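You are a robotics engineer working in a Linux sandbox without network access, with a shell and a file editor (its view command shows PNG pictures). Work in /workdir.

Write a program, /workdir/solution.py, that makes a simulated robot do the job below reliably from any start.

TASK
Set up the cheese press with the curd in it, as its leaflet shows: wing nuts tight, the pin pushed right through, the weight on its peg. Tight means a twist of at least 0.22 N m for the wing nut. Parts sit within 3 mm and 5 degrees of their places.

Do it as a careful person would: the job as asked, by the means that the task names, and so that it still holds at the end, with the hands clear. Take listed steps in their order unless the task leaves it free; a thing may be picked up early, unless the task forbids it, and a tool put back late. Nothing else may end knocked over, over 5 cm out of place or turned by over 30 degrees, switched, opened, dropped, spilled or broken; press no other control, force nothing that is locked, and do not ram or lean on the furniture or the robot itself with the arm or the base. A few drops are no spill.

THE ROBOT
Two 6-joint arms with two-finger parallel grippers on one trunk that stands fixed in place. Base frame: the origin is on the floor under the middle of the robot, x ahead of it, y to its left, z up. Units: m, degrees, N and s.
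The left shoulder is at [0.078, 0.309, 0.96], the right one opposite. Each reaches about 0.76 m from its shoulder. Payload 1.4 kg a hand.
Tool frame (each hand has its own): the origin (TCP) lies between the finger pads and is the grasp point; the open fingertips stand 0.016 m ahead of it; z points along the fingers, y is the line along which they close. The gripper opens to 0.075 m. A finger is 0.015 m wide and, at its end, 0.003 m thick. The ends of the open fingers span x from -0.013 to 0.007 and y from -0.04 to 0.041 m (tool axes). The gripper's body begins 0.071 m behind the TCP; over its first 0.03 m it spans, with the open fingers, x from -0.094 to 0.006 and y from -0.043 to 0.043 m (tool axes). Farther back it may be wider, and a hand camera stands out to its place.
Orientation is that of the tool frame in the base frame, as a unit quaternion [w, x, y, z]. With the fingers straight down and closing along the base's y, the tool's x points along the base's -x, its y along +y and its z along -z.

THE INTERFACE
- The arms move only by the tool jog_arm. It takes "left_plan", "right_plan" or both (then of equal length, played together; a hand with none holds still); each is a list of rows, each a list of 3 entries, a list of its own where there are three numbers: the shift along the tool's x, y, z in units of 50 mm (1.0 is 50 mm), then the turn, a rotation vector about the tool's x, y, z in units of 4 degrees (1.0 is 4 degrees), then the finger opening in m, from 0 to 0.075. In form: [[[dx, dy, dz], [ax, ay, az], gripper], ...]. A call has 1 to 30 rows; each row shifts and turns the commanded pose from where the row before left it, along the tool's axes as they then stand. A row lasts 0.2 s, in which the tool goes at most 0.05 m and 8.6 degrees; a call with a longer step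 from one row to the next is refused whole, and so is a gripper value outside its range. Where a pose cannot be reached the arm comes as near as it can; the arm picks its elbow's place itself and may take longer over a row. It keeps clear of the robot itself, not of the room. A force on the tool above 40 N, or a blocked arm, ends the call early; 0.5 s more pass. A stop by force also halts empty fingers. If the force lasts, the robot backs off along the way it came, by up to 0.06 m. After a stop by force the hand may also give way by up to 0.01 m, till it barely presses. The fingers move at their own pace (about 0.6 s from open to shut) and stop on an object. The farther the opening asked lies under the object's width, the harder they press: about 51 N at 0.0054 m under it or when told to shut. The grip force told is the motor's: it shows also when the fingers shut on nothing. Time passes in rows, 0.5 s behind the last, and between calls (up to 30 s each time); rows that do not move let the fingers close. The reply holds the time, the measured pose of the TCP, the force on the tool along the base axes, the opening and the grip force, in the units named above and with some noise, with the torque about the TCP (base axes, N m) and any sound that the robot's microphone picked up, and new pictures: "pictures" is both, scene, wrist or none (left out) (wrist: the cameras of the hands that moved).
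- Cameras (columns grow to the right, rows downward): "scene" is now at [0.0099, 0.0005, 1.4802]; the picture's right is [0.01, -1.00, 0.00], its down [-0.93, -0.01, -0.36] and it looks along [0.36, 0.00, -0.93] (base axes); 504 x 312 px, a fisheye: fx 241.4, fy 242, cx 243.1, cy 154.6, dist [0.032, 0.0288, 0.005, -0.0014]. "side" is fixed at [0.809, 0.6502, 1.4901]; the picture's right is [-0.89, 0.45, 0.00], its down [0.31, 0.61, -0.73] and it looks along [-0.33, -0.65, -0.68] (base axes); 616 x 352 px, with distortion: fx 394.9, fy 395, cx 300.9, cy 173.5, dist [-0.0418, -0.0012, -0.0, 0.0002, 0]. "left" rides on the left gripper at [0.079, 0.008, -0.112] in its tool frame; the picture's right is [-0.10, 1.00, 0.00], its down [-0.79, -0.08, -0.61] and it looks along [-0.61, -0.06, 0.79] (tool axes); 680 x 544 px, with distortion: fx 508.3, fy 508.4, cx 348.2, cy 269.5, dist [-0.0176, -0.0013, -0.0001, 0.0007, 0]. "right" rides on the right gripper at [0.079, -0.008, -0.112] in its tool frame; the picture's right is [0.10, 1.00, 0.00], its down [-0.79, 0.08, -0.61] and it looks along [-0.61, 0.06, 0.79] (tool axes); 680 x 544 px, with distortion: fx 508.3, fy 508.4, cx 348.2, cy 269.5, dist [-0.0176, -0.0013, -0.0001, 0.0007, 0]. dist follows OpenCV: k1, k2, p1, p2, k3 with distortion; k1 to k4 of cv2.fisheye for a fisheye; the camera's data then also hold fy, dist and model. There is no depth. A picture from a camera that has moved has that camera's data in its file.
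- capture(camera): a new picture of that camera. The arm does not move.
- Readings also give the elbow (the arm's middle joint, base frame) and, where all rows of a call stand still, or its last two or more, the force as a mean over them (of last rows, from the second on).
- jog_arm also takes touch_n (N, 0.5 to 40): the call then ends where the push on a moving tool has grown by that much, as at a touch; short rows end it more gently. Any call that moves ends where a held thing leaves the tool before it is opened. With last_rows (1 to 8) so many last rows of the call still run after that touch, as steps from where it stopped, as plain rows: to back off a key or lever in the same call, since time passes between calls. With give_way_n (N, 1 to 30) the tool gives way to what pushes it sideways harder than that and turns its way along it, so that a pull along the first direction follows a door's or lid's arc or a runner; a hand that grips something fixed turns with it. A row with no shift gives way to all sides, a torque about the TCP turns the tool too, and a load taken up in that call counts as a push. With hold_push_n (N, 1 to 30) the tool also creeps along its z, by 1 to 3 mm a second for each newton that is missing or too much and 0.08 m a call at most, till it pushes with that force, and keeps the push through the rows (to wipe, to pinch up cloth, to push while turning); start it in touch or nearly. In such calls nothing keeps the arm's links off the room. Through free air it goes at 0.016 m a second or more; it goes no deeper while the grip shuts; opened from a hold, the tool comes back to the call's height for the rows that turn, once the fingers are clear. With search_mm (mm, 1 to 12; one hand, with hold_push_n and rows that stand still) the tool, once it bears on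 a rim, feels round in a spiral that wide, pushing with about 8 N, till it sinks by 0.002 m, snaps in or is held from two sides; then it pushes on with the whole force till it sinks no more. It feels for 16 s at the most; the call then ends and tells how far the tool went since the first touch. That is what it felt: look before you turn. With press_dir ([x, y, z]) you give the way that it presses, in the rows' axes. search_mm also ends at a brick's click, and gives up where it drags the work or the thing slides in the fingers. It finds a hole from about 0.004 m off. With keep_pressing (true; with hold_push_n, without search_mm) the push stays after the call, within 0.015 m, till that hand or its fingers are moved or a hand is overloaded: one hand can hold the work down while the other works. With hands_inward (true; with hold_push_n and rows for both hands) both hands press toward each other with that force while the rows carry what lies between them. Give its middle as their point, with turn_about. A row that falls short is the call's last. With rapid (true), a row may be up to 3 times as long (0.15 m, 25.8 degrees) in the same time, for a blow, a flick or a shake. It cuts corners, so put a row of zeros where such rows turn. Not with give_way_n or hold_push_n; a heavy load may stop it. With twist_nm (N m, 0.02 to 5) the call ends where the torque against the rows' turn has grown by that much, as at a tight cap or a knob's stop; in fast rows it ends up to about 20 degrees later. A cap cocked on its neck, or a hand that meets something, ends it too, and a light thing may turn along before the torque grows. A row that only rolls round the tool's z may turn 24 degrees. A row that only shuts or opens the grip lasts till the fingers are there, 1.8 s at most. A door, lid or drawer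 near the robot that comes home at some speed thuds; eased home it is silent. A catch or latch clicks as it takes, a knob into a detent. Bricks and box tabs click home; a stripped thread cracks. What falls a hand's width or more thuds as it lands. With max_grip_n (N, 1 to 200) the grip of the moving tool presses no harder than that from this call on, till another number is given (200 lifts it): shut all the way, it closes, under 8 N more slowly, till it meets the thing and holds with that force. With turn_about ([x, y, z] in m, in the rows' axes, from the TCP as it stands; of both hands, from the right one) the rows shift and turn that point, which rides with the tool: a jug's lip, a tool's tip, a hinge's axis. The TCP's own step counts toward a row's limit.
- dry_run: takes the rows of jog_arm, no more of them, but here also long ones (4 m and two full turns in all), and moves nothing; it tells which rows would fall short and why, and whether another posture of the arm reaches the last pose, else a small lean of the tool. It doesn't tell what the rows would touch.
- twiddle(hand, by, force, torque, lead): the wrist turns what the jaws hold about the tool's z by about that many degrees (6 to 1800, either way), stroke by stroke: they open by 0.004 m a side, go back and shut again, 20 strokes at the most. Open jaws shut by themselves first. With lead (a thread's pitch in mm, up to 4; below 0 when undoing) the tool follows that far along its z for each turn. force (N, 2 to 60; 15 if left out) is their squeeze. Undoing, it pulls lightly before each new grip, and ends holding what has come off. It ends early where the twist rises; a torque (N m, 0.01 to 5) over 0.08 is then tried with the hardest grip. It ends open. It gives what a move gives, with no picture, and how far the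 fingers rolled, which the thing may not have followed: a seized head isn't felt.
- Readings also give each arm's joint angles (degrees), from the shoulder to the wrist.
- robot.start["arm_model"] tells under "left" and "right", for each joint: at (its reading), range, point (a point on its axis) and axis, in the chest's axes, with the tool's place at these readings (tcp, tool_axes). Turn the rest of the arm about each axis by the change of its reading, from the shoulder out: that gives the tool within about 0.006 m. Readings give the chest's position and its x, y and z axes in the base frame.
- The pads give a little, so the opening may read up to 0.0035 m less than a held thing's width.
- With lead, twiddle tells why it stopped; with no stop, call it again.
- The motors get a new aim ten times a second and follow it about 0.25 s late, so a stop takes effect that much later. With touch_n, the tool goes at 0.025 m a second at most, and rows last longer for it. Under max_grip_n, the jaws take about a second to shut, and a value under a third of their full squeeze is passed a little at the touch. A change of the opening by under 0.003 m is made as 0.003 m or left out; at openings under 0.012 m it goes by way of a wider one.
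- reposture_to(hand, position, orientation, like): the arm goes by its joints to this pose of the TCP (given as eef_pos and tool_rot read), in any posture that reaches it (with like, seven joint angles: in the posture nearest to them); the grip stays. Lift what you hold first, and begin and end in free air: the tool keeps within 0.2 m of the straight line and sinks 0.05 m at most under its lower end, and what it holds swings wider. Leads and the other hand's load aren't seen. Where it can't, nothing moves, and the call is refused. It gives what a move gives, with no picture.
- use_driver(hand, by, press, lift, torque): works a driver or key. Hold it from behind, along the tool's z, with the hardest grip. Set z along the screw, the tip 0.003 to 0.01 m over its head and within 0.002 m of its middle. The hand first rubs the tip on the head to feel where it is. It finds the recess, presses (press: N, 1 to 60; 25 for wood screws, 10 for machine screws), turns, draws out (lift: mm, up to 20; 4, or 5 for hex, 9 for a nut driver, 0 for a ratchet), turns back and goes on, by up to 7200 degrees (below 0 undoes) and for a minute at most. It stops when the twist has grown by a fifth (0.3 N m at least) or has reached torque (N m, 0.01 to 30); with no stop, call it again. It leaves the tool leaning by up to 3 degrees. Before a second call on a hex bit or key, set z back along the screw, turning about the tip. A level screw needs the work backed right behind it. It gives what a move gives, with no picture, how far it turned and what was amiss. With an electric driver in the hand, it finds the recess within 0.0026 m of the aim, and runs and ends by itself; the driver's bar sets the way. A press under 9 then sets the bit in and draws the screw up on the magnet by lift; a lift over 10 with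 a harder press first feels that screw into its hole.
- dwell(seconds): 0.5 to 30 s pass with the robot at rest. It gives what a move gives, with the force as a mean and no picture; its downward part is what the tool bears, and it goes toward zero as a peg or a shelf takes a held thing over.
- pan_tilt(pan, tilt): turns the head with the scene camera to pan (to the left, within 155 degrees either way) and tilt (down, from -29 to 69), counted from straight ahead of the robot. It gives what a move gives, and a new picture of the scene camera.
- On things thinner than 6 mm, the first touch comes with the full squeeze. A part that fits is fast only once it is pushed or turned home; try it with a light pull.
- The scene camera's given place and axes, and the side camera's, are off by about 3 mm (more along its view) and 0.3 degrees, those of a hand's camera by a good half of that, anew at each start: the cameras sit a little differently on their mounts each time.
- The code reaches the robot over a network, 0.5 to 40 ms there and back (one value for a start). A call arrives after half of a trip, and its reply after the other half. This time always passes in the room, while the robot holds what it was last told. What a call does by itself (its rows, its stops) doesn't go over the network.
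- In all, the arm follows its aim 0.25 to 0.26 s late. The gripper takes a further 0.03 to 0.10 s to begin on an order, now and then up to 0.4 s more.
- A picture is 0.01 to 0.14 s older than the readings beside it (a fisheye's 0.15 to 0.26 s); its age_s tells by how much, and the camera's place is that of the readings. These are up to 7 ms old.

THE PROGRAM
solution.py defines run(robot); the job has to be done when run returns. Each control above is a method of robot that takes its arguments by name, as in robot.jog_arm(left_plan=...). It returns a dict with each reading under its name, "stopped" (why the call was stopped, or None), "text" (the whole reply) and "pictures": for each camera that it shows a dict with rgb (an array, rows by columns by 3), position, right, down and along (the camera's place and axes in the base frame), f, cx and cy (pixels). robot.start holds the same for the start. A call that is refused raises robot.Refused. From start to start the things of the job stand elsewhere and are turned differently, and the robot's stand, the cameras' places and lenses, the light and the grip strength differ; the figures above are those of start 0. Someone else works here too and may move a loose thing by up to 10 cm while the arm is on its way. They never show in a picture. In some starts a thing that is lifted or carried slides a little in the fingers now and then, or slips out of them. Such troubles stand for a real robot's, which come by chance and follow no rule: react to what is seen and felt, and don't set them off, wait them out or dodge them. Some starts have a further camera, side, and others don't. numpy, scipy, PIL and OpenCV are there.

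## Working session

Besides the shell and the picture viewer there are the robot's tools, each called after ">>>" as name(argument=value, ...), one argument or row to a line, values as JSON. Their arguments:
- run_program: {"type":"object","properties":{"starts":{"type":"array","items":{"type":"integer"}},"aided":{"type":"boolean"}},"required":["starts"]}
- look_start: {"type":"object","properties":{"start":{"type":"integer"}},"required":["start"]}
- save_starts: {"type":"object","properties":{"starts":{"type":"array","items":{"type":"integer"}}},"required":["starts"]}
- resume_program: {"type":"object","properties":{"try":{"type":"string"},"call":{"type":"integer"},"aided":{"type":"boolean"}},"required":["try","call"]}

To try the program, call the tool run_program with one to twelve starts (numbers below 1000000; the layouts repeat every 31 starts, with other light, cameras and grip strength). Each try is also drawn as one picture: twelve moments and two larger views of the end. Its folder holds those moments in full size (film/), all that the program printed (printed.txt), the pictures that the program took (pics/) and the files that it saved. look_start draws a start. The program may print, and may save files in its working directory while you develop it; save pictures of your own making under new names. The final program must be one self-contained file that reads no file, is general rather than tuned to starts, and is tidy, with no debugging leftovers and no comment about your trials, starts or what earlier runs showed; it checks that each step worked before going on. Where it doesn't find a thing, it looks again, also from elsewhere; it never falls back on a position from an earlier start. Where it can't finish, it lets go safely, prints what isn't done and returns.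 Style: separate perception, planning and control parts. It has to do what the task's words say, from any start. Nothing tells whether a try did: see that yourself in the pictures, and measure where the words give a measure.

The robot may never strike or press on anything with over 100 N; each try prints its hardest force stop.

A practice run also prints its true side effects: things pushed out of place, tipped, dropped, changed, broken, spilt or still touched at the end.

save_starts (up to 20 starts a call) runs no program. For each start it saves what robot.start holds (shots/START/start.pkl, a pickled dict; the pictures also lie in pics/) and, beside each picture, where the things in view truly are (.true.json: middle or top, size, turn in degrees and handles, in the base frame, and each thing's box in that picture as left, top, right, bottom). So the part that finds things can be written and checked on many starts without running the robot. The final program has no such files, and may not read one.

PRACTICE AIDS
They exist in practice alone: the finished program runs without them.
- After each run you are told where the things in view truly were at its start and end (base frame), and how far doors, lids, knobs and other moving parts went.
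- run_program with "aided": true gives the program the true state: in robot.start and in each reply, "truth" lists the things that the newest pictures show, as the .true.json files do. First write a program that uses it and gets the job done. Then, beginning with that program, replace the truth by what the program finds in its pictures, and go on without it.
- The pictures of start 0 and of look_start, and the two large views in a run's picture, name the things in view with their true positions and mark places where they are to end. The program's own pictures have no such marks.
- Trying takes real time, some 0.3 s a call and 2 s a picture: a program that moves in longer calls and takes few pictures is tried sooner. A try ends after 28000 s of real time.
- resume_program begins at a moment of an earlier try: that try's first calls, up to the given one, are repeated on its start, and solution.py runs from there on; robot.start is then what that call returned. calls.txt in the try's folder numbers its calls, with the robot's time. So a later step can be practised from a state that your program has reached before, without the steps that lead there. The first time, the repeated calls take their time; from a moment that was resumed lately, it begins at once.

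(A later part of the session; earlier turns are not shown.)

```bash
cd /workdir && wc -l src/*.py dev/*.py && cat src/00_head.py src/10_parts.py
```

```text
   250 src/00_head.py
   102 src/10_parts.py
    85 src/15_chain.py
   132 src/20_frames.py
   249 src/22_view.py
   299 src/24_search.py
    97 src/26_scene.py
   156 src/50_space.py
   263 src/52_moves.py
   150 src/70_rig.py
    24 dev/fake.py
  1783 dev/lib.py
    18 dev/plot.py
    33 dev/viz.py
    32 dev/x_ctl.py
    34 dev/x_survey.py
   150 dev/xlib.py
  3857 total
"""Sets up the cheese press as its leaflet shows.

The file has five parts: geometry (shapes of the parts and of the robot), perception (where things
are), planning (how to take and place them), control (moving the arms) and the job itself.
Poses are 4x4 matrices; lengths are metres unless a table of sizes says millimetres.
"""
import itertools

import cv2
import numpy as np
from scipy.spatial import ConvexHull
from scipy.spatial.transform import Rotation

MM = 0.001
DEG = np.pi / 180
X, Y, Z = np.eye(3)
HANDS = ("left", "right")


class Trouble(Exception):
    """A step did not work out."""


def other_than(hand):
    return HANDS[hand == "left"]


# ======================================================================================
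# Geometry
# ======================================================================================

def norm(v):
    return np.sqrt(np.sum(np.square(v), axis=-1))


def unit(v):
    return np.asarray(v) / np.maximum(norm(v), 1e-12)[..., None]


def rotation(vector):
    vector = np.asarray(vector, float)
    return Rotation.from_rotvec(vector.reshape(-1, 3)).as_matrix().reshape(vector.shape + (3,))


def rotation_vector(matrix):
    return Rotation.from_matrix(matrix[..., :3, :3]).as_rotvec()


def pose_of(matrix=np.eye(3), place=(0, 0, 0)):
    matrix, place = np.asarray(matrix, float), np.asarray(place, float)
    out = np.zeros(np.broadcast_shapes(matrix.shape[:-2], place.shape[:-1]) + (4, 4))
    out[..., :3, :3], out[..., :3, 3], out[..., 3, 3] = matrix, place, 1
    return out


def shift(vector):
    return pose_of(place=vector)


def turn(vector, about=(0, 0, 0)):
    matrix, about = rotation(vector), np.asarray(about, float)
    return pose_of(matrix, about - (matrix @ about[..., None])[..., 0])


def inverse(pose):
    back = np.swapaxes(pose[..., :3, :3], -1, -2)
    return pose_of(back, -(back @ pose[..., :3, 3:])[..., 0])


def spin(pose, vectors):
    return vectors @ np.swapaxes(pose[..., :3, :3], -1, -2)


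def carry(pose, points):
    points = np.asarray(points, float)
    return spin(pose, points) + (pose[..., None, :3, 3] if points.ndim > 1 else pose[..., :3, 3])


def angle_between(a, b):
    return np.arccos(np.clip(np.sum(unit(a) * unit(b), axis=-1), -1, 1))


def align(a, b):
    """The least rotation vector that turns direction a into direction b."""
    return unit(np.cross(a, b)) * angle_between(a, b)[..., None]


def spaced(low, high, step):
    """Middles of the equal pieces, about step long, from low to high."""
    count = max(1, int(round(abs(high - low) / step)))
    return low + (high - low) * (np.arange(count) + 0.5) / count


def thinned(points, step):
    return points[np.unique(np.round(points / step), axis=0, return_index=True)[1]]


def grid(*axes):
    return np.array(list(itertools.product(*axes)), float)


class Hull:
    """A convex solid, given by its corners and the radius of its edges in millimetres."""

    def __init__(self, corners, stuff=None, soft=0.3):
        self.corners, self.stuff, self.soft = np.array(corners, float) * MM, stuff, soft * MM
        self.hull = ConvexHull(self.corners)
        self.planes = np.unique(self.hull.equations.round(7), axis=0)

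    def distance(self, points):
        beyond = points @ self.planes[:, :3].T + self.planes[:, 3]
        return beyond.max(axis=-1)

    def crossed(self, start, ray, grow):
        """Whether the stretches from start to start + ray pass through the solid."""
        room = grow - (start @ self.planes[:, :3].T + self.planes[:, 3])
        rate = ray @ self.planes[:, :3].T + 1e-12
        reach = room / rate
        return np.where(rate < 0, reach, 0).max(axis=1) < np.where(rate > 0, reach, 1).min(axis=1).clip(max=1)

    def edges(self, step):
        """Rows of point, tangent and the normals of the two faces that meet there."""
        hull, rows = self.hull, []
        for i, corners in enumerate(hull.simplices):
            for k, j in enumerate(hull.neighbors[i]):
                first, second = hull.equations[i, :3], hull.equations[j, :3]
                if i < j and first @ second < 0.999:
                    a, b = self.corners[np.delete(corners, k)]
                    rows += [[a + (b - a) * t, unit(b - a), first, second] for t in spaced(0, 1, step / norm(b - a))]
        return rows

    def stations(self, step):
        return []

    def skin(self, step):
        """Rows of point and normal, spread over the faces."""
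        rows = []
        for plane in self.planes:
            normal = plane[:3]
            face = self.corners[np.abs(self.corners @ normal + plane[3]) < 1e-6]
            u = unit(np.cross(normal, Z if abs(normal[2]) < 0.9 else X))
            v = np.cross(normal, u)
            flat = grid(*(spaced((face @ w).min(), (face @ w).max(), step) for w in (u, v)))
            points = flat @ [u, v] - plane[3] * normal
            rows += [[p, normal] for p in points[self.distance(points) < 1e-6]]
        return rows


class Tube:
    """A round solid with an optional bore, in millimetres, from low to high along its axis."""

    def __init__(self, diameter, low, high, stuff=None, bore=0, at=(0, 0, 0), axis=Z, soft=0.3):
        self.radius, self.bore, self.low, self.high = diameter / 2 * MM, bore / 2 * MM, low * MM, high * MM
        self.at, self.axis, self.stuff, self.soft = np.array(at, float) * MM, axis, stuff, soft * MM
        rim = self.spokes(self.radius, self.radius / 2) * self.radius
        self.corners = np.vstack([self.at + rim + axis * h for h in (self.low, self.high)])

    def spokes(self, radius, step):
        angles = spaced(0, 2 * np.pi, min(step / radius, 30 * DEG))[:, None]
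        return np.cos(angles) * np.roll(self.axis, 1) + np.sin(angles) * np.roll(self.axis, 2)

    def distance(self, points):
        points = points - self.at
        height = points @ self.axis
        out = np.sqrt(np.maximum(np.sum(points * points, axis=-1) - height * height, 0))
        across = np.maximum(out - self.radius, self.bore - out) if self.bore else out - self.radius
        along = np.maximum(self.low - height, height - self.high)
        return np.where((across > 0) & (along > 0), np.hypot(across, along), np.maximum(across, along))

    def crossed(self, start, ray, grow):
        start = start - self.at
        height, climb = start @ self.axis, ray @ self.axis + 1e-12
        ends = np.array([self.low - grow - height, self.high + grow - height]) / climb
        first, last = ends.min(axis=0).clip(min=0), ends.max(axis=0).clip(max=1)
        start, ray = start - height[:, None] * self.axis, ray - climb[:, None] * self.axis
        nearest = np.clip(-np.sum(start * ray, axis=1) / (np.sum(ray * ray, axis=1) + 1e-12), first, last)
        out = [norm(start + ray * t[:, None]) for t in (first, nearest, last)]
        hollow = np.maximum(out[0], out[2]) < self.bore - grow if self.bore else False
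        return (first < last) & (out[1] < self.radius + grow) & ~np.asarray(hollow)

    def circles(self, radius, facing, step):
        return [[self.at + spoke * radius + self.axis * height, np.cross(self.axis, spoke), self.axis * side,
                 spoke * facing]
                for height, side in ((self.low, -1), (self.high, 1)) for spoke in self.spokes(radius, step)]

    def edges(self, step):
        return self.circles(self.radius, 1, step) + (self.circles(self.bore, -1, step) if self.bore else [])

    def stations(self, step):
        """Rows of a point on the axis, the axis and the signed radius, for the two outlines."""
        return [np.r_[self.at + self.axis * h, self.axis, self.radius * side]
                for h in spaced(self.low + self.soft, self.high - self.soft, step) for side in (1, -1)]

    def skin(self, step):
        rows = [[self.at + spoke * radius + self.axis * h, spoke * facing]
                for radius, facing in ((self.radius, 1), (self.bore, -1)) if radius > step * (facing < 0)
                for h in spaced(self.low, self.high, step) for spoke in self.spokes(radius, step)]
        return rows + [[self.at + spoke * radius + self.axis * height, self.axis * side]
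                       for height, side in ((self.low, -1), (self.high, 1))
                       for radius in spaced(self.bore, self.radius, step) for spoke in self.spokes(radius, step)]


def box(x, y, z, stuff=None, soft=0.3):
    return Hull(grid(x, y, z), stuff, soft)


def both(half):
    return -half, half


class Shape:
    """Solids and the holes through them, with the edges and surface points that pictures show.

    Marks are small spots of another stuff that tell which way round the shape lies. A shiny shape
    has its stuff's colour only where it faces up.
    """

    def __init__(self, solids, holes=(), step=4, marks=(), shiny=False):
        self.solids, self.shiny, self.step, step = solids, shiny, step * MM, step * MM
        self.marks = [(np.array(point) * MM, stuff) for point, stuff in marks]
        self.corners = np.vstack([s.corners for s in solids])
        self.bounds = np.array([self.corners.min(axis=0), self.corners.max(axis=0)])
        self.middle = self.bounds.mean(axis=0)
        self.reach = norm(self.corners - self.middle).max()
        edges = [(row, s.soft) for s in solids for row in s.edges(step)]
        edges += [(row[:3] + row[2:3], 0) for hole in holes for row in hole.circles(hole.radius, -1, step / 2)]
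        rows, softs = np.array([row for row, _ in edges]), np.array([soft for _, soft in edges])
        bare = self.distance(rows[:, 0] + 0.3 * MM * (rows[:, 2] + rows[:, 3])) > -0.1 * MM
        self.edges, self.softs = rows[bare], softs[bare]
        self.stations = np.array([row for s in solids for row in s.stations(step)]).reshape(-1, 7)
        skin = [(row, s.stuff) for s in solids for row in s.skin(1.5 * step)]
        rows, stuffs = np.array([row for row, _ in skin]), np.array([stuff for _, stuff in skin])
        bare = self.distance(rows[:, 0] + MM * rows[:, 1]) > 0.5 * MM
        for hole in holes:
            bare &= hole.distance(rows[:, 0]) > MM
        self.skin, self.stuff = rows[bare], solids[0].stuff
        self.tinted = self.skin[stuffs[bare] == self.stuff]
        self.points = np.vstack([self.edges[:, 0], self.skin[:, 0]])
        self.sparse = thinned(self.points, 12 * MM)

    def distance(self, points):
        return np.min([s.distance(points) for s in self.solids], axis=0)

    def crossed(self, start, ray, grow):
        t = np.clip(np.sum((self.middle - start) * ray, axis=1) / np.sum(ray * ray, axis=1), 0, 1)
        near = norm(start + ray * t[:, None] - self.middle) < self.reach + grow
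        if near.any():
            near[near] = np.any([s.crossed(start[near], ray[near], grow) for s in self.solids], axis=0)
        return near


# ---- The parts. Sizes in millimetres; z is up as a part sits in the press. ----

TABLE_TOP = 0.74
DECK = 27
PRESS_AXIS = -36
ROD_SPAN = 88
RODS = (PRESS_AXIS - ROD_SPAN, PRESS_AXIS + ROD_SPAN)
ROD_TOP = 155
STUDS = grid(both(38.8), both(38.8)) + (PRESS_AXIS, 0)
PIVOT = (-35, 50.4)
LEVER_HOLE = (-103, 11)
LEVER_PEG = 97


def wing(side):
    outline = ((7, 3.5), (18.3, 12), (18.3, 16.5), (14.5, 17.8), (7, 10.5))
    return Hull([(side * x, y, z) for x, z in outline for y in both(1.7)], "brass")


SHAPES = {
    "board": Shape([box(both(160), both(130), (0, 10), "green", soft=2)], step=10),
    "holder": Shape([box(both(14), both(14), (0, 16), "pale")], [Tube(15, 0, 16)], step=3),
    "base": Shape([box(both(150), both(65), (0, DECK), "pale", soft=3)]
                  + [Tube(8, DECK, ROD_TOP, at=(x, 0, 0), soft=1) for x in RODS]
                  + [Tube(7.6, DECK - 3, DECK + 7, at=(x, y, 0), soft=3) for x, y in STUDS], step=5,
                  marks=[((x, y, DECK + 4), "red") for x, y in STUDS] + [((x, 0, ROD_TOP - 5), "grey") for x in RODS]),
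    "dish": Shape([Tube(100, 0, 18, "grey", bore=95), Tube(95, 0, 3, "grey"), Tube(73, 3, 8, "grey", bore=69)],
                  step=6),
    "mould": Shape([Tube(67, 0, 52, "grey", bore=59.8), Tube(60, 0, 4, "grey")], step=5),
    "curd": Shape([Tube(54, 0, 40, "grey", soft=3)]),
    "follower": Shape([Tube(58, 0, 12, "red", soft=0.8), Tube(28, 12, 26, "red", soft=0.8)]),
    "pillar": Shape([Tube(25.7, 0, 92, "red", bore=9.2)], step=3),
    "bridge": Shape([box(both(104), both(19), (0, 16), "pale")]
                    + [box((PIVOT[0] - 11, PIVOT[0] + 11), (7.6 * s, 15.5 * s), (16, 61), "pale") for s in (1, -1)],
                    [Tube(d, 0, 16, at=(x, 0, 0)) for x, d in ((-ROD_SPAN, 9), (0, 14.8), (ROD_SPAN, 9))]
                    + [Tube(6.4, *ends, at=(PIVOT[0], 0, PIVOT[1]), axis=Y) for ends in ((-15.5, -7.6), (7.6, 15.5))]),
    "nut": Shape([Tube(17, 0, 11, "brass", bore=8.2), wing(1), wing(-1)], step=2),
    "plunger": Shape([Tube(13.8, 0, 45, "grey"), Tube(22, 45, 58, "grey", soft=3)], step=2.5, shiny=True),
    "lever": Shape([box(both(115), both(7), (0, 22), "red"), Tube(8, 22, 38, at=(LEVER_PEG, 0, 0))],
                   [Tube(6.4, -7, 7, at=(LEVER_HOLE[0], 0, LEVER_HOLE[1]), axis=Y)],
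                   marks=[((LEVER_PEG, 0, 37), "grey")]),
    "pin": Shape([Hull([(9.3 * np.cos(a), 9.3 * np.sin(a), z) for a in np.arange(6) * 60 * DEG for z in (0, 18)],
                       "brass"), Tube(6, -37, 0, "brass")], step=2.5),
    "weight": Shape([Tube(44, 0, 28, "dark", bore=9.2, soft=0.8)], step=3),
}

LEAFLET = Hull([(x, y, z) for x, z in ((-3, 0), (80, 280), (220, 0)) for y in both(230)])

COUNTS = {"base": 1, "dish": 1, "mould": 1, "curd": 1, "lever": 1, "bridge": 1, "follower": 1, "pillar": 2,
          "weight": 1, "pin": 1, "nut": 2, "holder": 1, "plunger": 1}
FLAT = ("board", "base", "holder")
ROUND = ("dish", "mould", "curd", "follower", "pillar", "plunger", "weight")
EITHER_END = ("curd", "pillar", "weight")

# The ways in which a part can lie, the usual one first: its own direction that then points down.
RESTS = {"dish": [-Z, Z], "mould": [-Z, X, Z], "curd": [-Z, X], "follower": [-Z, Z, X + Z], "pillar": [-Z, X],
         "bridge": [-Z, Y, -Y], "nut": [-Z, Y, Y - Z, Z], "plunger": [-Z, X - 0.08 * Z, Z], "lever": [-Z, Y, -Y],
         "pin": [Y, Z], "weight": [-Z, X], "board": [-Z], "base": [-Z], "holder": [-Z]}


def symmetries(kind):
    """The turns that leave a part looking the same."""
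    count = 24 if kind in ROUND else {"pin": 6, "holder": 4, "nut": 2, "board": 2}.get(kind, 1)
    turns = turn(Z * np.linspace(0, 2 * np.pi, count, endpoint=False)[:, None])
    return np.vstack([turns, turns @ turn(X * np.pi, SHAPES[kind].middle)]) if kind in EITHER_END else turns


def resting(kind, down):
    """The part's pose with that direction down, its middle over the origin and its foot at height nought."""
    shape = SHAPES[kind]
    pose = turn(align(down, -Z) if down[2] < 1 or down[0] else X * np.pi) @ shift(-shape.middle)
    return shift(-Z * carry(pose, shape.corners)[:, 2].min()) @ pose


# ---- The hand, in its tool frame. ----

WIDE_OPEN = 0.075
FINGERTIP = 0.016


def finger(side):
    """A finger whose pad lies in the plane y = 0."""
    cuts = ((16, -3, 0, 2.5), (-14, -31, 0.5, 6.5), (-58, -80, 2.5, 24.6))
    rings = [grid((back, 7.5), (side * inner, side * outer), [z]) for z, back, inner, outer in cuts]
    return Shape([Hull(np.vstack(pair)) for pair in zip(rings, rings[1:])], step=5)


FINGERS = {side: finger(side) for side in (1, -1)}
PALM = Shape([box((-95, 7), both(43), (-86, -58)), Tube(58, -185, -86, at=(-44, 0, 0)),
              box((-15, 70), both(12), (-116, -104)), box((61, 97), both(26), (-128, -91))], step=8)


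def hand_bodies(tool, gap):
    return [(PALM, tool)] + [(FINGERS[side], tool @ shift(Y * side * gap / 2)) for side in FINGERS]


def tool_axes(yaw, pitch, lean=0):
    """Fingers down, then leaned to the left, swung ahead by pitch and turned about the vertical."""
    yaw, pitch, lean = (np.asarray(angle, float)[..., None] for angle in (yaw, pitch, lean))
    return rotation(yaw * Z) @ rotation(-pitch * Y) @ rotation(lean * X) @ np.diag([-1.0, 1, -1])
```

```bash
cd /workdir && cat src/15_chain.py src/20_frames.py src/70_rig.py
```

```text
class Chain:
    """Kinematics of one arm: a swivel, three parallel joints, a sideways joint and a roll.

    stand tells how the whole arm is displaced from where the robot reckons it to be.
    """

    JOINTS = [0, 1, 3, 4, 5, 6]

    def __init__(self, start, hand, stand=pose_of):
        self.stand = stand
        model, chest = start["arm_model"][hand], np.array(start["chest position"])
        self.rest = np.array(model["at"])[self.JOINTS] * DEG
        self.limits = np.array(model["range"])[self.JOINTS] * DEG
        self.points = np.array(model["point"])[self.JOINTS] + chest
        self.axes = unit(np.array(model["axis"])[self.JOINTS])
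        self.rest_pose = pose_of(Rotation.from_matrix(np.array(model["tool_axes"]).T).as_matrix(), model["tcp"] + chest)
        self.foot = self.points[0]
        wrist = self.points[4] + self.axes[4] * ((self.points[5] - self.points[4]) @ self.axes[4])
        self.wrist_in_tool = carry(inverse(self.rest_pose), wrist)
        self.outward = np.cross(self.axes[1], Z)
        self.bends = np.array([self.flat(p, self.outward) for p in (*self.points[1:4], wrist)])

    def flat(self, point, outward):
        """A point of the arm's plane as a complex number: outward + i * up."""
        return np.sum((point - self.foot) * outward, axis=-1) + 1j * point[..., 2]

    def links(self, joints):
        """How each link has moved from its rest pose."""
        moves = turn(self.axes * (joints - self.rest)[..., None], self.points)
        moves[..., 0, :, :] = self.stand() @ moves[..., 0, :, :]
        for i in range(1, 6):
            moves[..., i, :, :] = moves[..., i - 1, :, :] @ moves[..., i, :, :]
        return moves

    def tool(self, joints):
        return self.links(joints)[..., 5, :, :] @ self.rest_pose

    def screws(self, joints):
        """Columns of the tool's twist (shift at the origin, turn) for each joint."""
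        links = self.links(joints)
        axes, points = (links[:, :3, :3] @ self.axes[..., None])[..., 0], carry(links, self.points[:, None])[:, 0]
        return np.hstack([np.cross(points, axes), axes]).T

    def solve(self, poses):
        """Joint angles for tool poses, elbow up; NaN where out of reach. Limits are not applied."""
        def signed(a, b, axis):
            return np.arctan2(np.sum(np.cross(a, b) * axis, axis=-1), np.sum(a * b, axis=-1))

        poses = inverse(self.stand()) @ poses
        wrist = carry(poses, self.wrist_in_tool)
        outward = unit((wrist - self.foot) * [1, 1, 0])
        swivel = signed(self.outward, outward, self.axes[0])
        left = rotation(-swivel[..., None] * self.axes[0]) @ poses[..., :3, :3] @ self.rest_pose[:3, :3].T
        roll_axis, pitch_axis, side_axis = left @ self.axes[5], self.axes[3], self.axes[4]
        side = angle_between(roll_axis, pitch_axis) - angle_between(self.axes[5], pitch_axis)
        side = side * np.sign(np.cross(pitch_axis, self.axes[5]) @ side_axis)
        sideways = rotation(side[..., None] * side_axis)
        pitch = signed(np.cross(pitch_axis, sideways @ self.axes[5]), np.cross(pitch_axis, roll_axis), pitch_axis)
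        rolled = np.swapaxes(rotation(pitch[..., None] * pitch_axis) @ sideways, -1, -2) @ left
        roll = signed(side_axis, rolled @ side_axis, self.axes[5])
        upper, fore, last = np.diff(self.bends)
        span = self.flat(wrist, outward) - last * np.exp(-1j * pitch) - self.bends[0]
        cosine = (abs(upper) ** 2 + abs(span) ** 2 - abs(fore) ** 2) / (2 * abs(upper) * abs(span))
        elbow = abs(upper) * np.exp(1j * (np.angle(span) + np.arccos(np.clip(cosine, -1, 1))))
        first, second = np.angle(upper / elbow), np.angle(fore / (span - elbow))
        joints = self.rest + np.stack([swivel, first, second - first, pitch - second, side, roll], axis=-1)
        joints = (joints + np.pi) % (2 * np.pi) - np.pi
        return np.where((np.abs(cosine) < 1)[..., None], joints, np.nan)

    def balls(self, joints):
        """Centres and radii of balls that cover the forearm and the wrist."""
        elbow, pitch = self.points[2:4]
        wrist = carry(self.rest_pose, self.wrist_in_tool)
        cover = [(2, elbow + (pitch - elbow) * t, 0.045) for t in np.linspace(0, 1, 6)]
        cover += [(3, wrist + self.axes[4] * 0.06, 0.045), (3, (wrist + pitch) / 2 + self.axes[4] * 0.04, 0.04)]
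        links = self.links(joints)
        centres = [carry(links[..., link, :, :], centre) for link, centre, _ in cover]
        return np.stack(centres, axis=-2), np.array([radius for _, _, radius in cover])

    def spare(self, joints):
        """The least angle left to a joint's end; the elbow stays bent."""
        room = np.minimum(joints - self.limits[:, 0], self.limits[:, 1] - joints).min(axis=-1)
        return np.nan_to_num(np.minimum(room, joints[..., 2] - 24 * DEG), nan=-np.pi)


# ======================================================================================
# Perception
# ======================================================================================

def spread_of(shift_mm, turn_deg):
    return np.r_[np.broadcast_to(shift_mm, 3) * MM, np.broadcast_to(turn_deg, 3) * DEG]


class Error:
    """Small unknown corrections, and how large they are expected to be."""

    def __init__(self, spread):
        self.spread, self.value = np.array(spread, float), np.zeros(len(spread))


class Frame:
    """A pose in a parent's axes, known up to an error about a pivot.

    The parent is None (the room), another Frame, a Posture, or the name of the hand that holds it.
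    """

    def __init__(self, guess, spread, parent=None, pivot=(0, 0, 0)):
        self.assume(guess, spread, parent, pivot)

    def assume(self, guess, spread, parent=None, pivot=(0, 0, 0)):
        self.guess, self.error, self.parent, self.pivot = guess, Error(spread), parent, np.array(pivot, float)

    def local(self):
        value = self.error.value
        return shift(value[:3]) @ turn(value[3:], carry(self.guess, self.pivot)) @ self.guess

    def carrier(self, postures):
        return postures[self.parent] if self.parent in HANDS else self.parent

    def pose(self, postures=None):
        parent = self.carrier(postures)
        return parent.pose(postures) @ self.local() if parent else self.local()

    def levers(self, postures):
        """For each error on the way to the room, the twist that it gives this frame."""
        parent = self.carrier(postures)
        axes = parent.pose(postures)[:3, :3] if parent else np.eye(3)
        pivot = carry(self.pose(postures), self.pivot)
        own = np.block([[axes, np.cross(pivot, axes.T).T], [np.zeros((3, 3)), axes]])
        return [(self.error, own)] + (parent.levers(postures) if parent else [])


class Thing(Frame):
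    def __init__(self, kind, guess, spread, parent=None):
        self.kind, self.shape = kind, SHAPES[kind]
        super().__init__(guess, spread, parent, self.shape.middle)

    def assume(self, guess, spread, parent=None, pivot=None):
        super().assume(guess, spread, parent, self.shape.middle if pivot is None else pivot)

    def middle(self, postures=None):
        return carry(self.pose(postures), self.shape.middle)


class Limb:
    """How an arm's true joint angles, its stand and its camera's mount differ from what is read.

    The readings are about right for the fingertips at a usual working place, so a joint's offset
    turns the hand there without shifting it.
    """

    PLAY = np.array([0.15, 0.05, 0, 0.03, 0.1, 0.1]) * DEG
    SAG = np.array([0, 0.13, 0, 0.16, 0.16, 0]) * DEG
    SLACK = np.array([0, 0, 0, 0.12, 0.2, 0]) * DEG

    def __init__(self, start, hand):
        self.hand, self.side = hand, 1 if hand == "left" else -1
        self.reckoned, self.chain = Chain(start, hand), Chain(start, hand, self.stand)
        usual = np.array([0.4, 0.3 * self.side, 0.9])
        screws = self.reckoned.screws(self.reckoned.solve(pose_of(tool_axes(0, 0), usual)))
        self.drift = screws[:3] + np.cross(screws[3:].T, usual).T
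        self.offsets = Error(np.array([0.6, 0.8, 1.5, 3, 2, 2]) * DEG)
        lean = turn(np.array([0.16 * self.side, -0.63, 0]) * DEG, self.reckoned.foot)
        self.footing = Frame(lean, spread_of(3, [0.4, 0.4, 0.01]), pivot=usual)
        mount = inverse(read_tool(start, hand)) @ read_camera(start["pictures"][hand])
        self.camera = Frame(mount, spread_of(1.7, 0.17), hand)

    def errors(self):
        return [self.offsets, self.footing.error, self.camera.error]

    def stand(self):
        return shift(-self.drift @ self.offsets.value) @ self.footing.local()

    def bend(self, joints, heading):
        """True minus read angles: fixed offsets, gear play behind the last motion, and sag."""
        centre = carry(self.chain.tool(joints), [-0.04, 0, -0.14])
        load = self.chain.screws(joints).T @ np.r_[-12 * Z, np.cross(centre, -12 * Z)]
        return self.offsets.value - self.PLAY * heading + self.SAG * load + self.SLACK * np.tanh(load / 0.08)


class Posture:
    """An arm as it stood at one reading."""

    def __init__(self, limb, joints, heading, gap):
        self.limb, self.read, self.gap = limb, joints, gap
        self.strain = limb.bend(joints, heading) - limb.offsets.value
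        self.error = Error(np.array([0.1, 0.06, 0.06, 0.17, 0.17, 0.17]) * DEG)
        self.known = None, None

    def joints(self):
        return self.read + self.strain + self.limb.offsets.value + self.error.value

    def pose(self, postures=None):
        state = np.r_[self.joints(), self.limb.footing.error.value]
        if not np.array_equal(state, self.known[0]):
            self.known = state, self.limb.chain.tool(self.joints())
        return self.known[1]

    def levers(self, postures):
        screws = self.limb.chain.screws(self.joints())
        unshifted = screws - np.vstack([self.limb.drift, np.zeros((3, 6))])
        return [(self.error, screws), (self.limb.offsets, unshifted)] + self.limb.footing.levers(postures)

    def bodies(self):
        return hand_bodies(self.pose(), self.gap)


def read_tool(reading, hand):
    w, x, y, z = reading[hand + "_tool_rot"]
    return pose_of(Rotation.from_quat([x, y, z, w]).as_matrix(), reading[hand + "_eef_pos"])


def read_camera(picture):
    axes = np.array([picture["right"], picture["down"], picture["along"]]).T
    return pose_of(Rotation.from_matrix(axes).as_matrix(), picture["position"])



# ======================================================================================
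# Control
# ======================================================================================

class Arm:
    """Turns wanted joint angles into rows.

    Friction keeps each joint behind its command. A glide leads the command by that much; a sway
    rocks it to and fro, so that the joint comes to rest in the middle.
    """

    STIFFNESS = np.array([80, 80, 80, 10, 10, 10.0])
    ROCK = np.array([1, 1, -1, 1, 1, 1])

    def __init__(self, start, hand):
        self.hand, self.limb = hand, Limb(start, hand)
        self.chain, self.reckoned = self.limb.chain, self.limb.reckoned
        self.lead = np.array([0.42, 1.35, 1.15, 1.0, 0.8, 0.9]) * DEG
        self.droop, self.heading = np.array([0, 0, -0.4, 0, 0, 0]) * DEG, np.zeros(6)
        self.opening, self.burden, self.posture = WIDE_OPEN, 0, None
        self.note(start)
        self.rest_command()

    def note(self, reading):
        read = self.reckoned.solve(read_tool(reading, self.hand))
        told = np.array(reading[self.hand + "_joint angles"])[Chain.JOINTS] * DEG
        read = read if np.abs(read - told).max() < DEG else told
        last, self.gap = self.posture, reading[self.hand + "_finger_gap"]
        self.posture = Posture(self.limb, read, self.heading, self.gap)
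        if last:
            self.posture.error.value = last.error.value * np.exp(-effort(last.read, read) / 1.5)

    def rest_command(self):
        """After a stop the robot's command is where the arm stands."""
        self.command = self.posture.read.copy()
        self.command_pose = self.reckoned.tool(self.command)

    def joints(self):
        return self.posture.joints()

    def tool(self):
        return self.posture.pose()

    def exerting(self, joints, force, at, torque=(0, 0, 0)):
        """The extra lead with which the arm exerts a force at a point, and a torque."""
        return self.chain.screws(joints).T @ np.r_[force, np.cross(at, force) + torque] / self.STIFFNESS

    def centre_for(self, joints):
        """The command that would hold these true angles if there were no friction."""
        self.aim = joints - self.limb.bend(joints, self.heading) - self.posture.error.value
        return self.aim + self.droop + self.exerting(joints, Z * self.burden, self.chain.tool(joints)[:3, 3])

    def rows_to(self, command, least=1):
        """Rows from the present command to a new one."""
        command, count = command.clip(*(self.chain.limits + [0.01, -0.01]).T), least
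        while True:
            poses = self.reckoned.tool(np.linspace(self.command, command, count + 1))
            poses[0] = self.command_pose
            steps = inverse(poses[:-1]) @ poses[1:]
            shifts, turns = steps[:, :3, 3], rotation_vector(steps)
            size = max(norm(shifts).max() / 0.048, norm(turns).max() / (8.3 * DEG))
            if size <= 1:
                break
            count = max(count + 1, int(count * size))
        self.command, self.command_pose = command, poses[-1]
        return [[(s / 0.05).tolist(), (t / (4 * DEG)).tolist(), self.opening] for s, t in zip(shifts, turns)]

    def glide_rows(self, path, extras=None):
        """Rows through true joint angles; extras are added to the lead."""
        rows, reached = [], self.joints()
        for joints, extra in zip(path, np.zeros(len(path)) if extras is None else extras):
            self.heading = np.clip((joints - reached) / (0.1 * DEG), -1, 1)
            rows += self.rows_to(self.centre_for(joints) + self.lead * self.heading + extra)
            reached = joints
        return rows

    def sway_rows(self, path, sizes, extra=0):
        """Rows that rock about each posture of the path in turn, by so many times the lead."""
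        rows, self.heading = [], np.zeros(6)
        for beat, (joints, size) in enumerate(zip(path, sizes)):
            rows += self.rows_to(self.centre_for(joints) + extra + (-1) ** beat * size * self.ROCK * self.lead)
            rows += self.still(1)
        return rows + self.rows_to(self.centre_for(path[-1]) + extra)

    def learn(self, share):
        """After a move through free air, what a joint still lags goes into its droop and lead."""
        lag = np.clip(self.aim - self.posture.read, -2 * DEG, 2 * DEG)
        self.droop = self.droop + share * lag
        self.lead = np.clip(self.lead + 0.1 * lag * self.heading, 0.2 * DEG, 2.2 * DEG)

    def still(self, count):
        return [[[0, 0, 0], [0, 0, 0], self.opening]] * count


class Rig:
    """The robot's calls, with the latest readings kept in the arms."""

    def __init__(self, robot):
        self.robot, self.reading = robot, robot.start
        self.arms = {hand: Arm(robot.start, hand) for hand in HANDS}
        self.lenses = {hand: Lens(robot.start["pictures"][hand]) for hand in HANDS}

    def postures(self):
        return {hand: arm.posture for hand, arm in self.arms.items()}

    def note(self, reading):
        self.reading = reading
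        for arm in self.arms.values():
            arm.note(reading)

    def send(self, arm, rows, **options):
        """Plays the rows; False if the robot ended them early."""
        for first in range(0, len(rows), 30):
            self.note(self.robot.jog_arm(**{arm.hand + "_plan": rows[first:first + 30]}, pictures="none", **options))
            if self.reading["stopped"] or "out of reach" in self.reading["text"]:
                arm.rest_command()
                return False
        return True

    def glide(self, arm, path, extras=None, **options):
        return self.send(arm, arm.glide_rows(path, extras) + arm.still(1), **options)

    def sway(self, arm, path, sizes, extra=0):
        return self.send(arm, arm.sway_rows(path, sizes, extra))

    def travel(self, arm, stops):
        """A long move through free air, which slows down at its end."""
        last = stops[-2] if len(stops) > 1 else arm.joints()
        ease = min(0.5, 0.04 / (effort(last, stops[-1]) + 1e-9))
        done = self.glide(arm, [*stops[:-1], stops[-1] + (last - stops[-1]) * ease, stops[-1]])
        if done:
            arm.learn(0.3)
        return done

    def settle(self, arm, joints):
        """Comes to rest on a posture near by, in free air."""
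        if self.sway(arm, [joints] * 10, np.linspace(2, 0.5, 10)):
            arm.learn(0.8)

    def look(self, hand):
        picture = self.robot.capture(camera=hand)["pictures"][hand]
        return View(picture, self.arms[hand].limb.camera, self.postures())

    def look_from_head(self, pan=0, tilt=62):
        self.note(self.robot.pan_tilt(pan=pan, tilt=tilt))
        self.note(self.robot.dwell(seconds=0.5))
        picture = self.robot.capture(camera="scene")["pictures"]["scene"]
        return View(picture, Frame(read_camera(picture), spread_of(4, 0.35)), self.postures())
```

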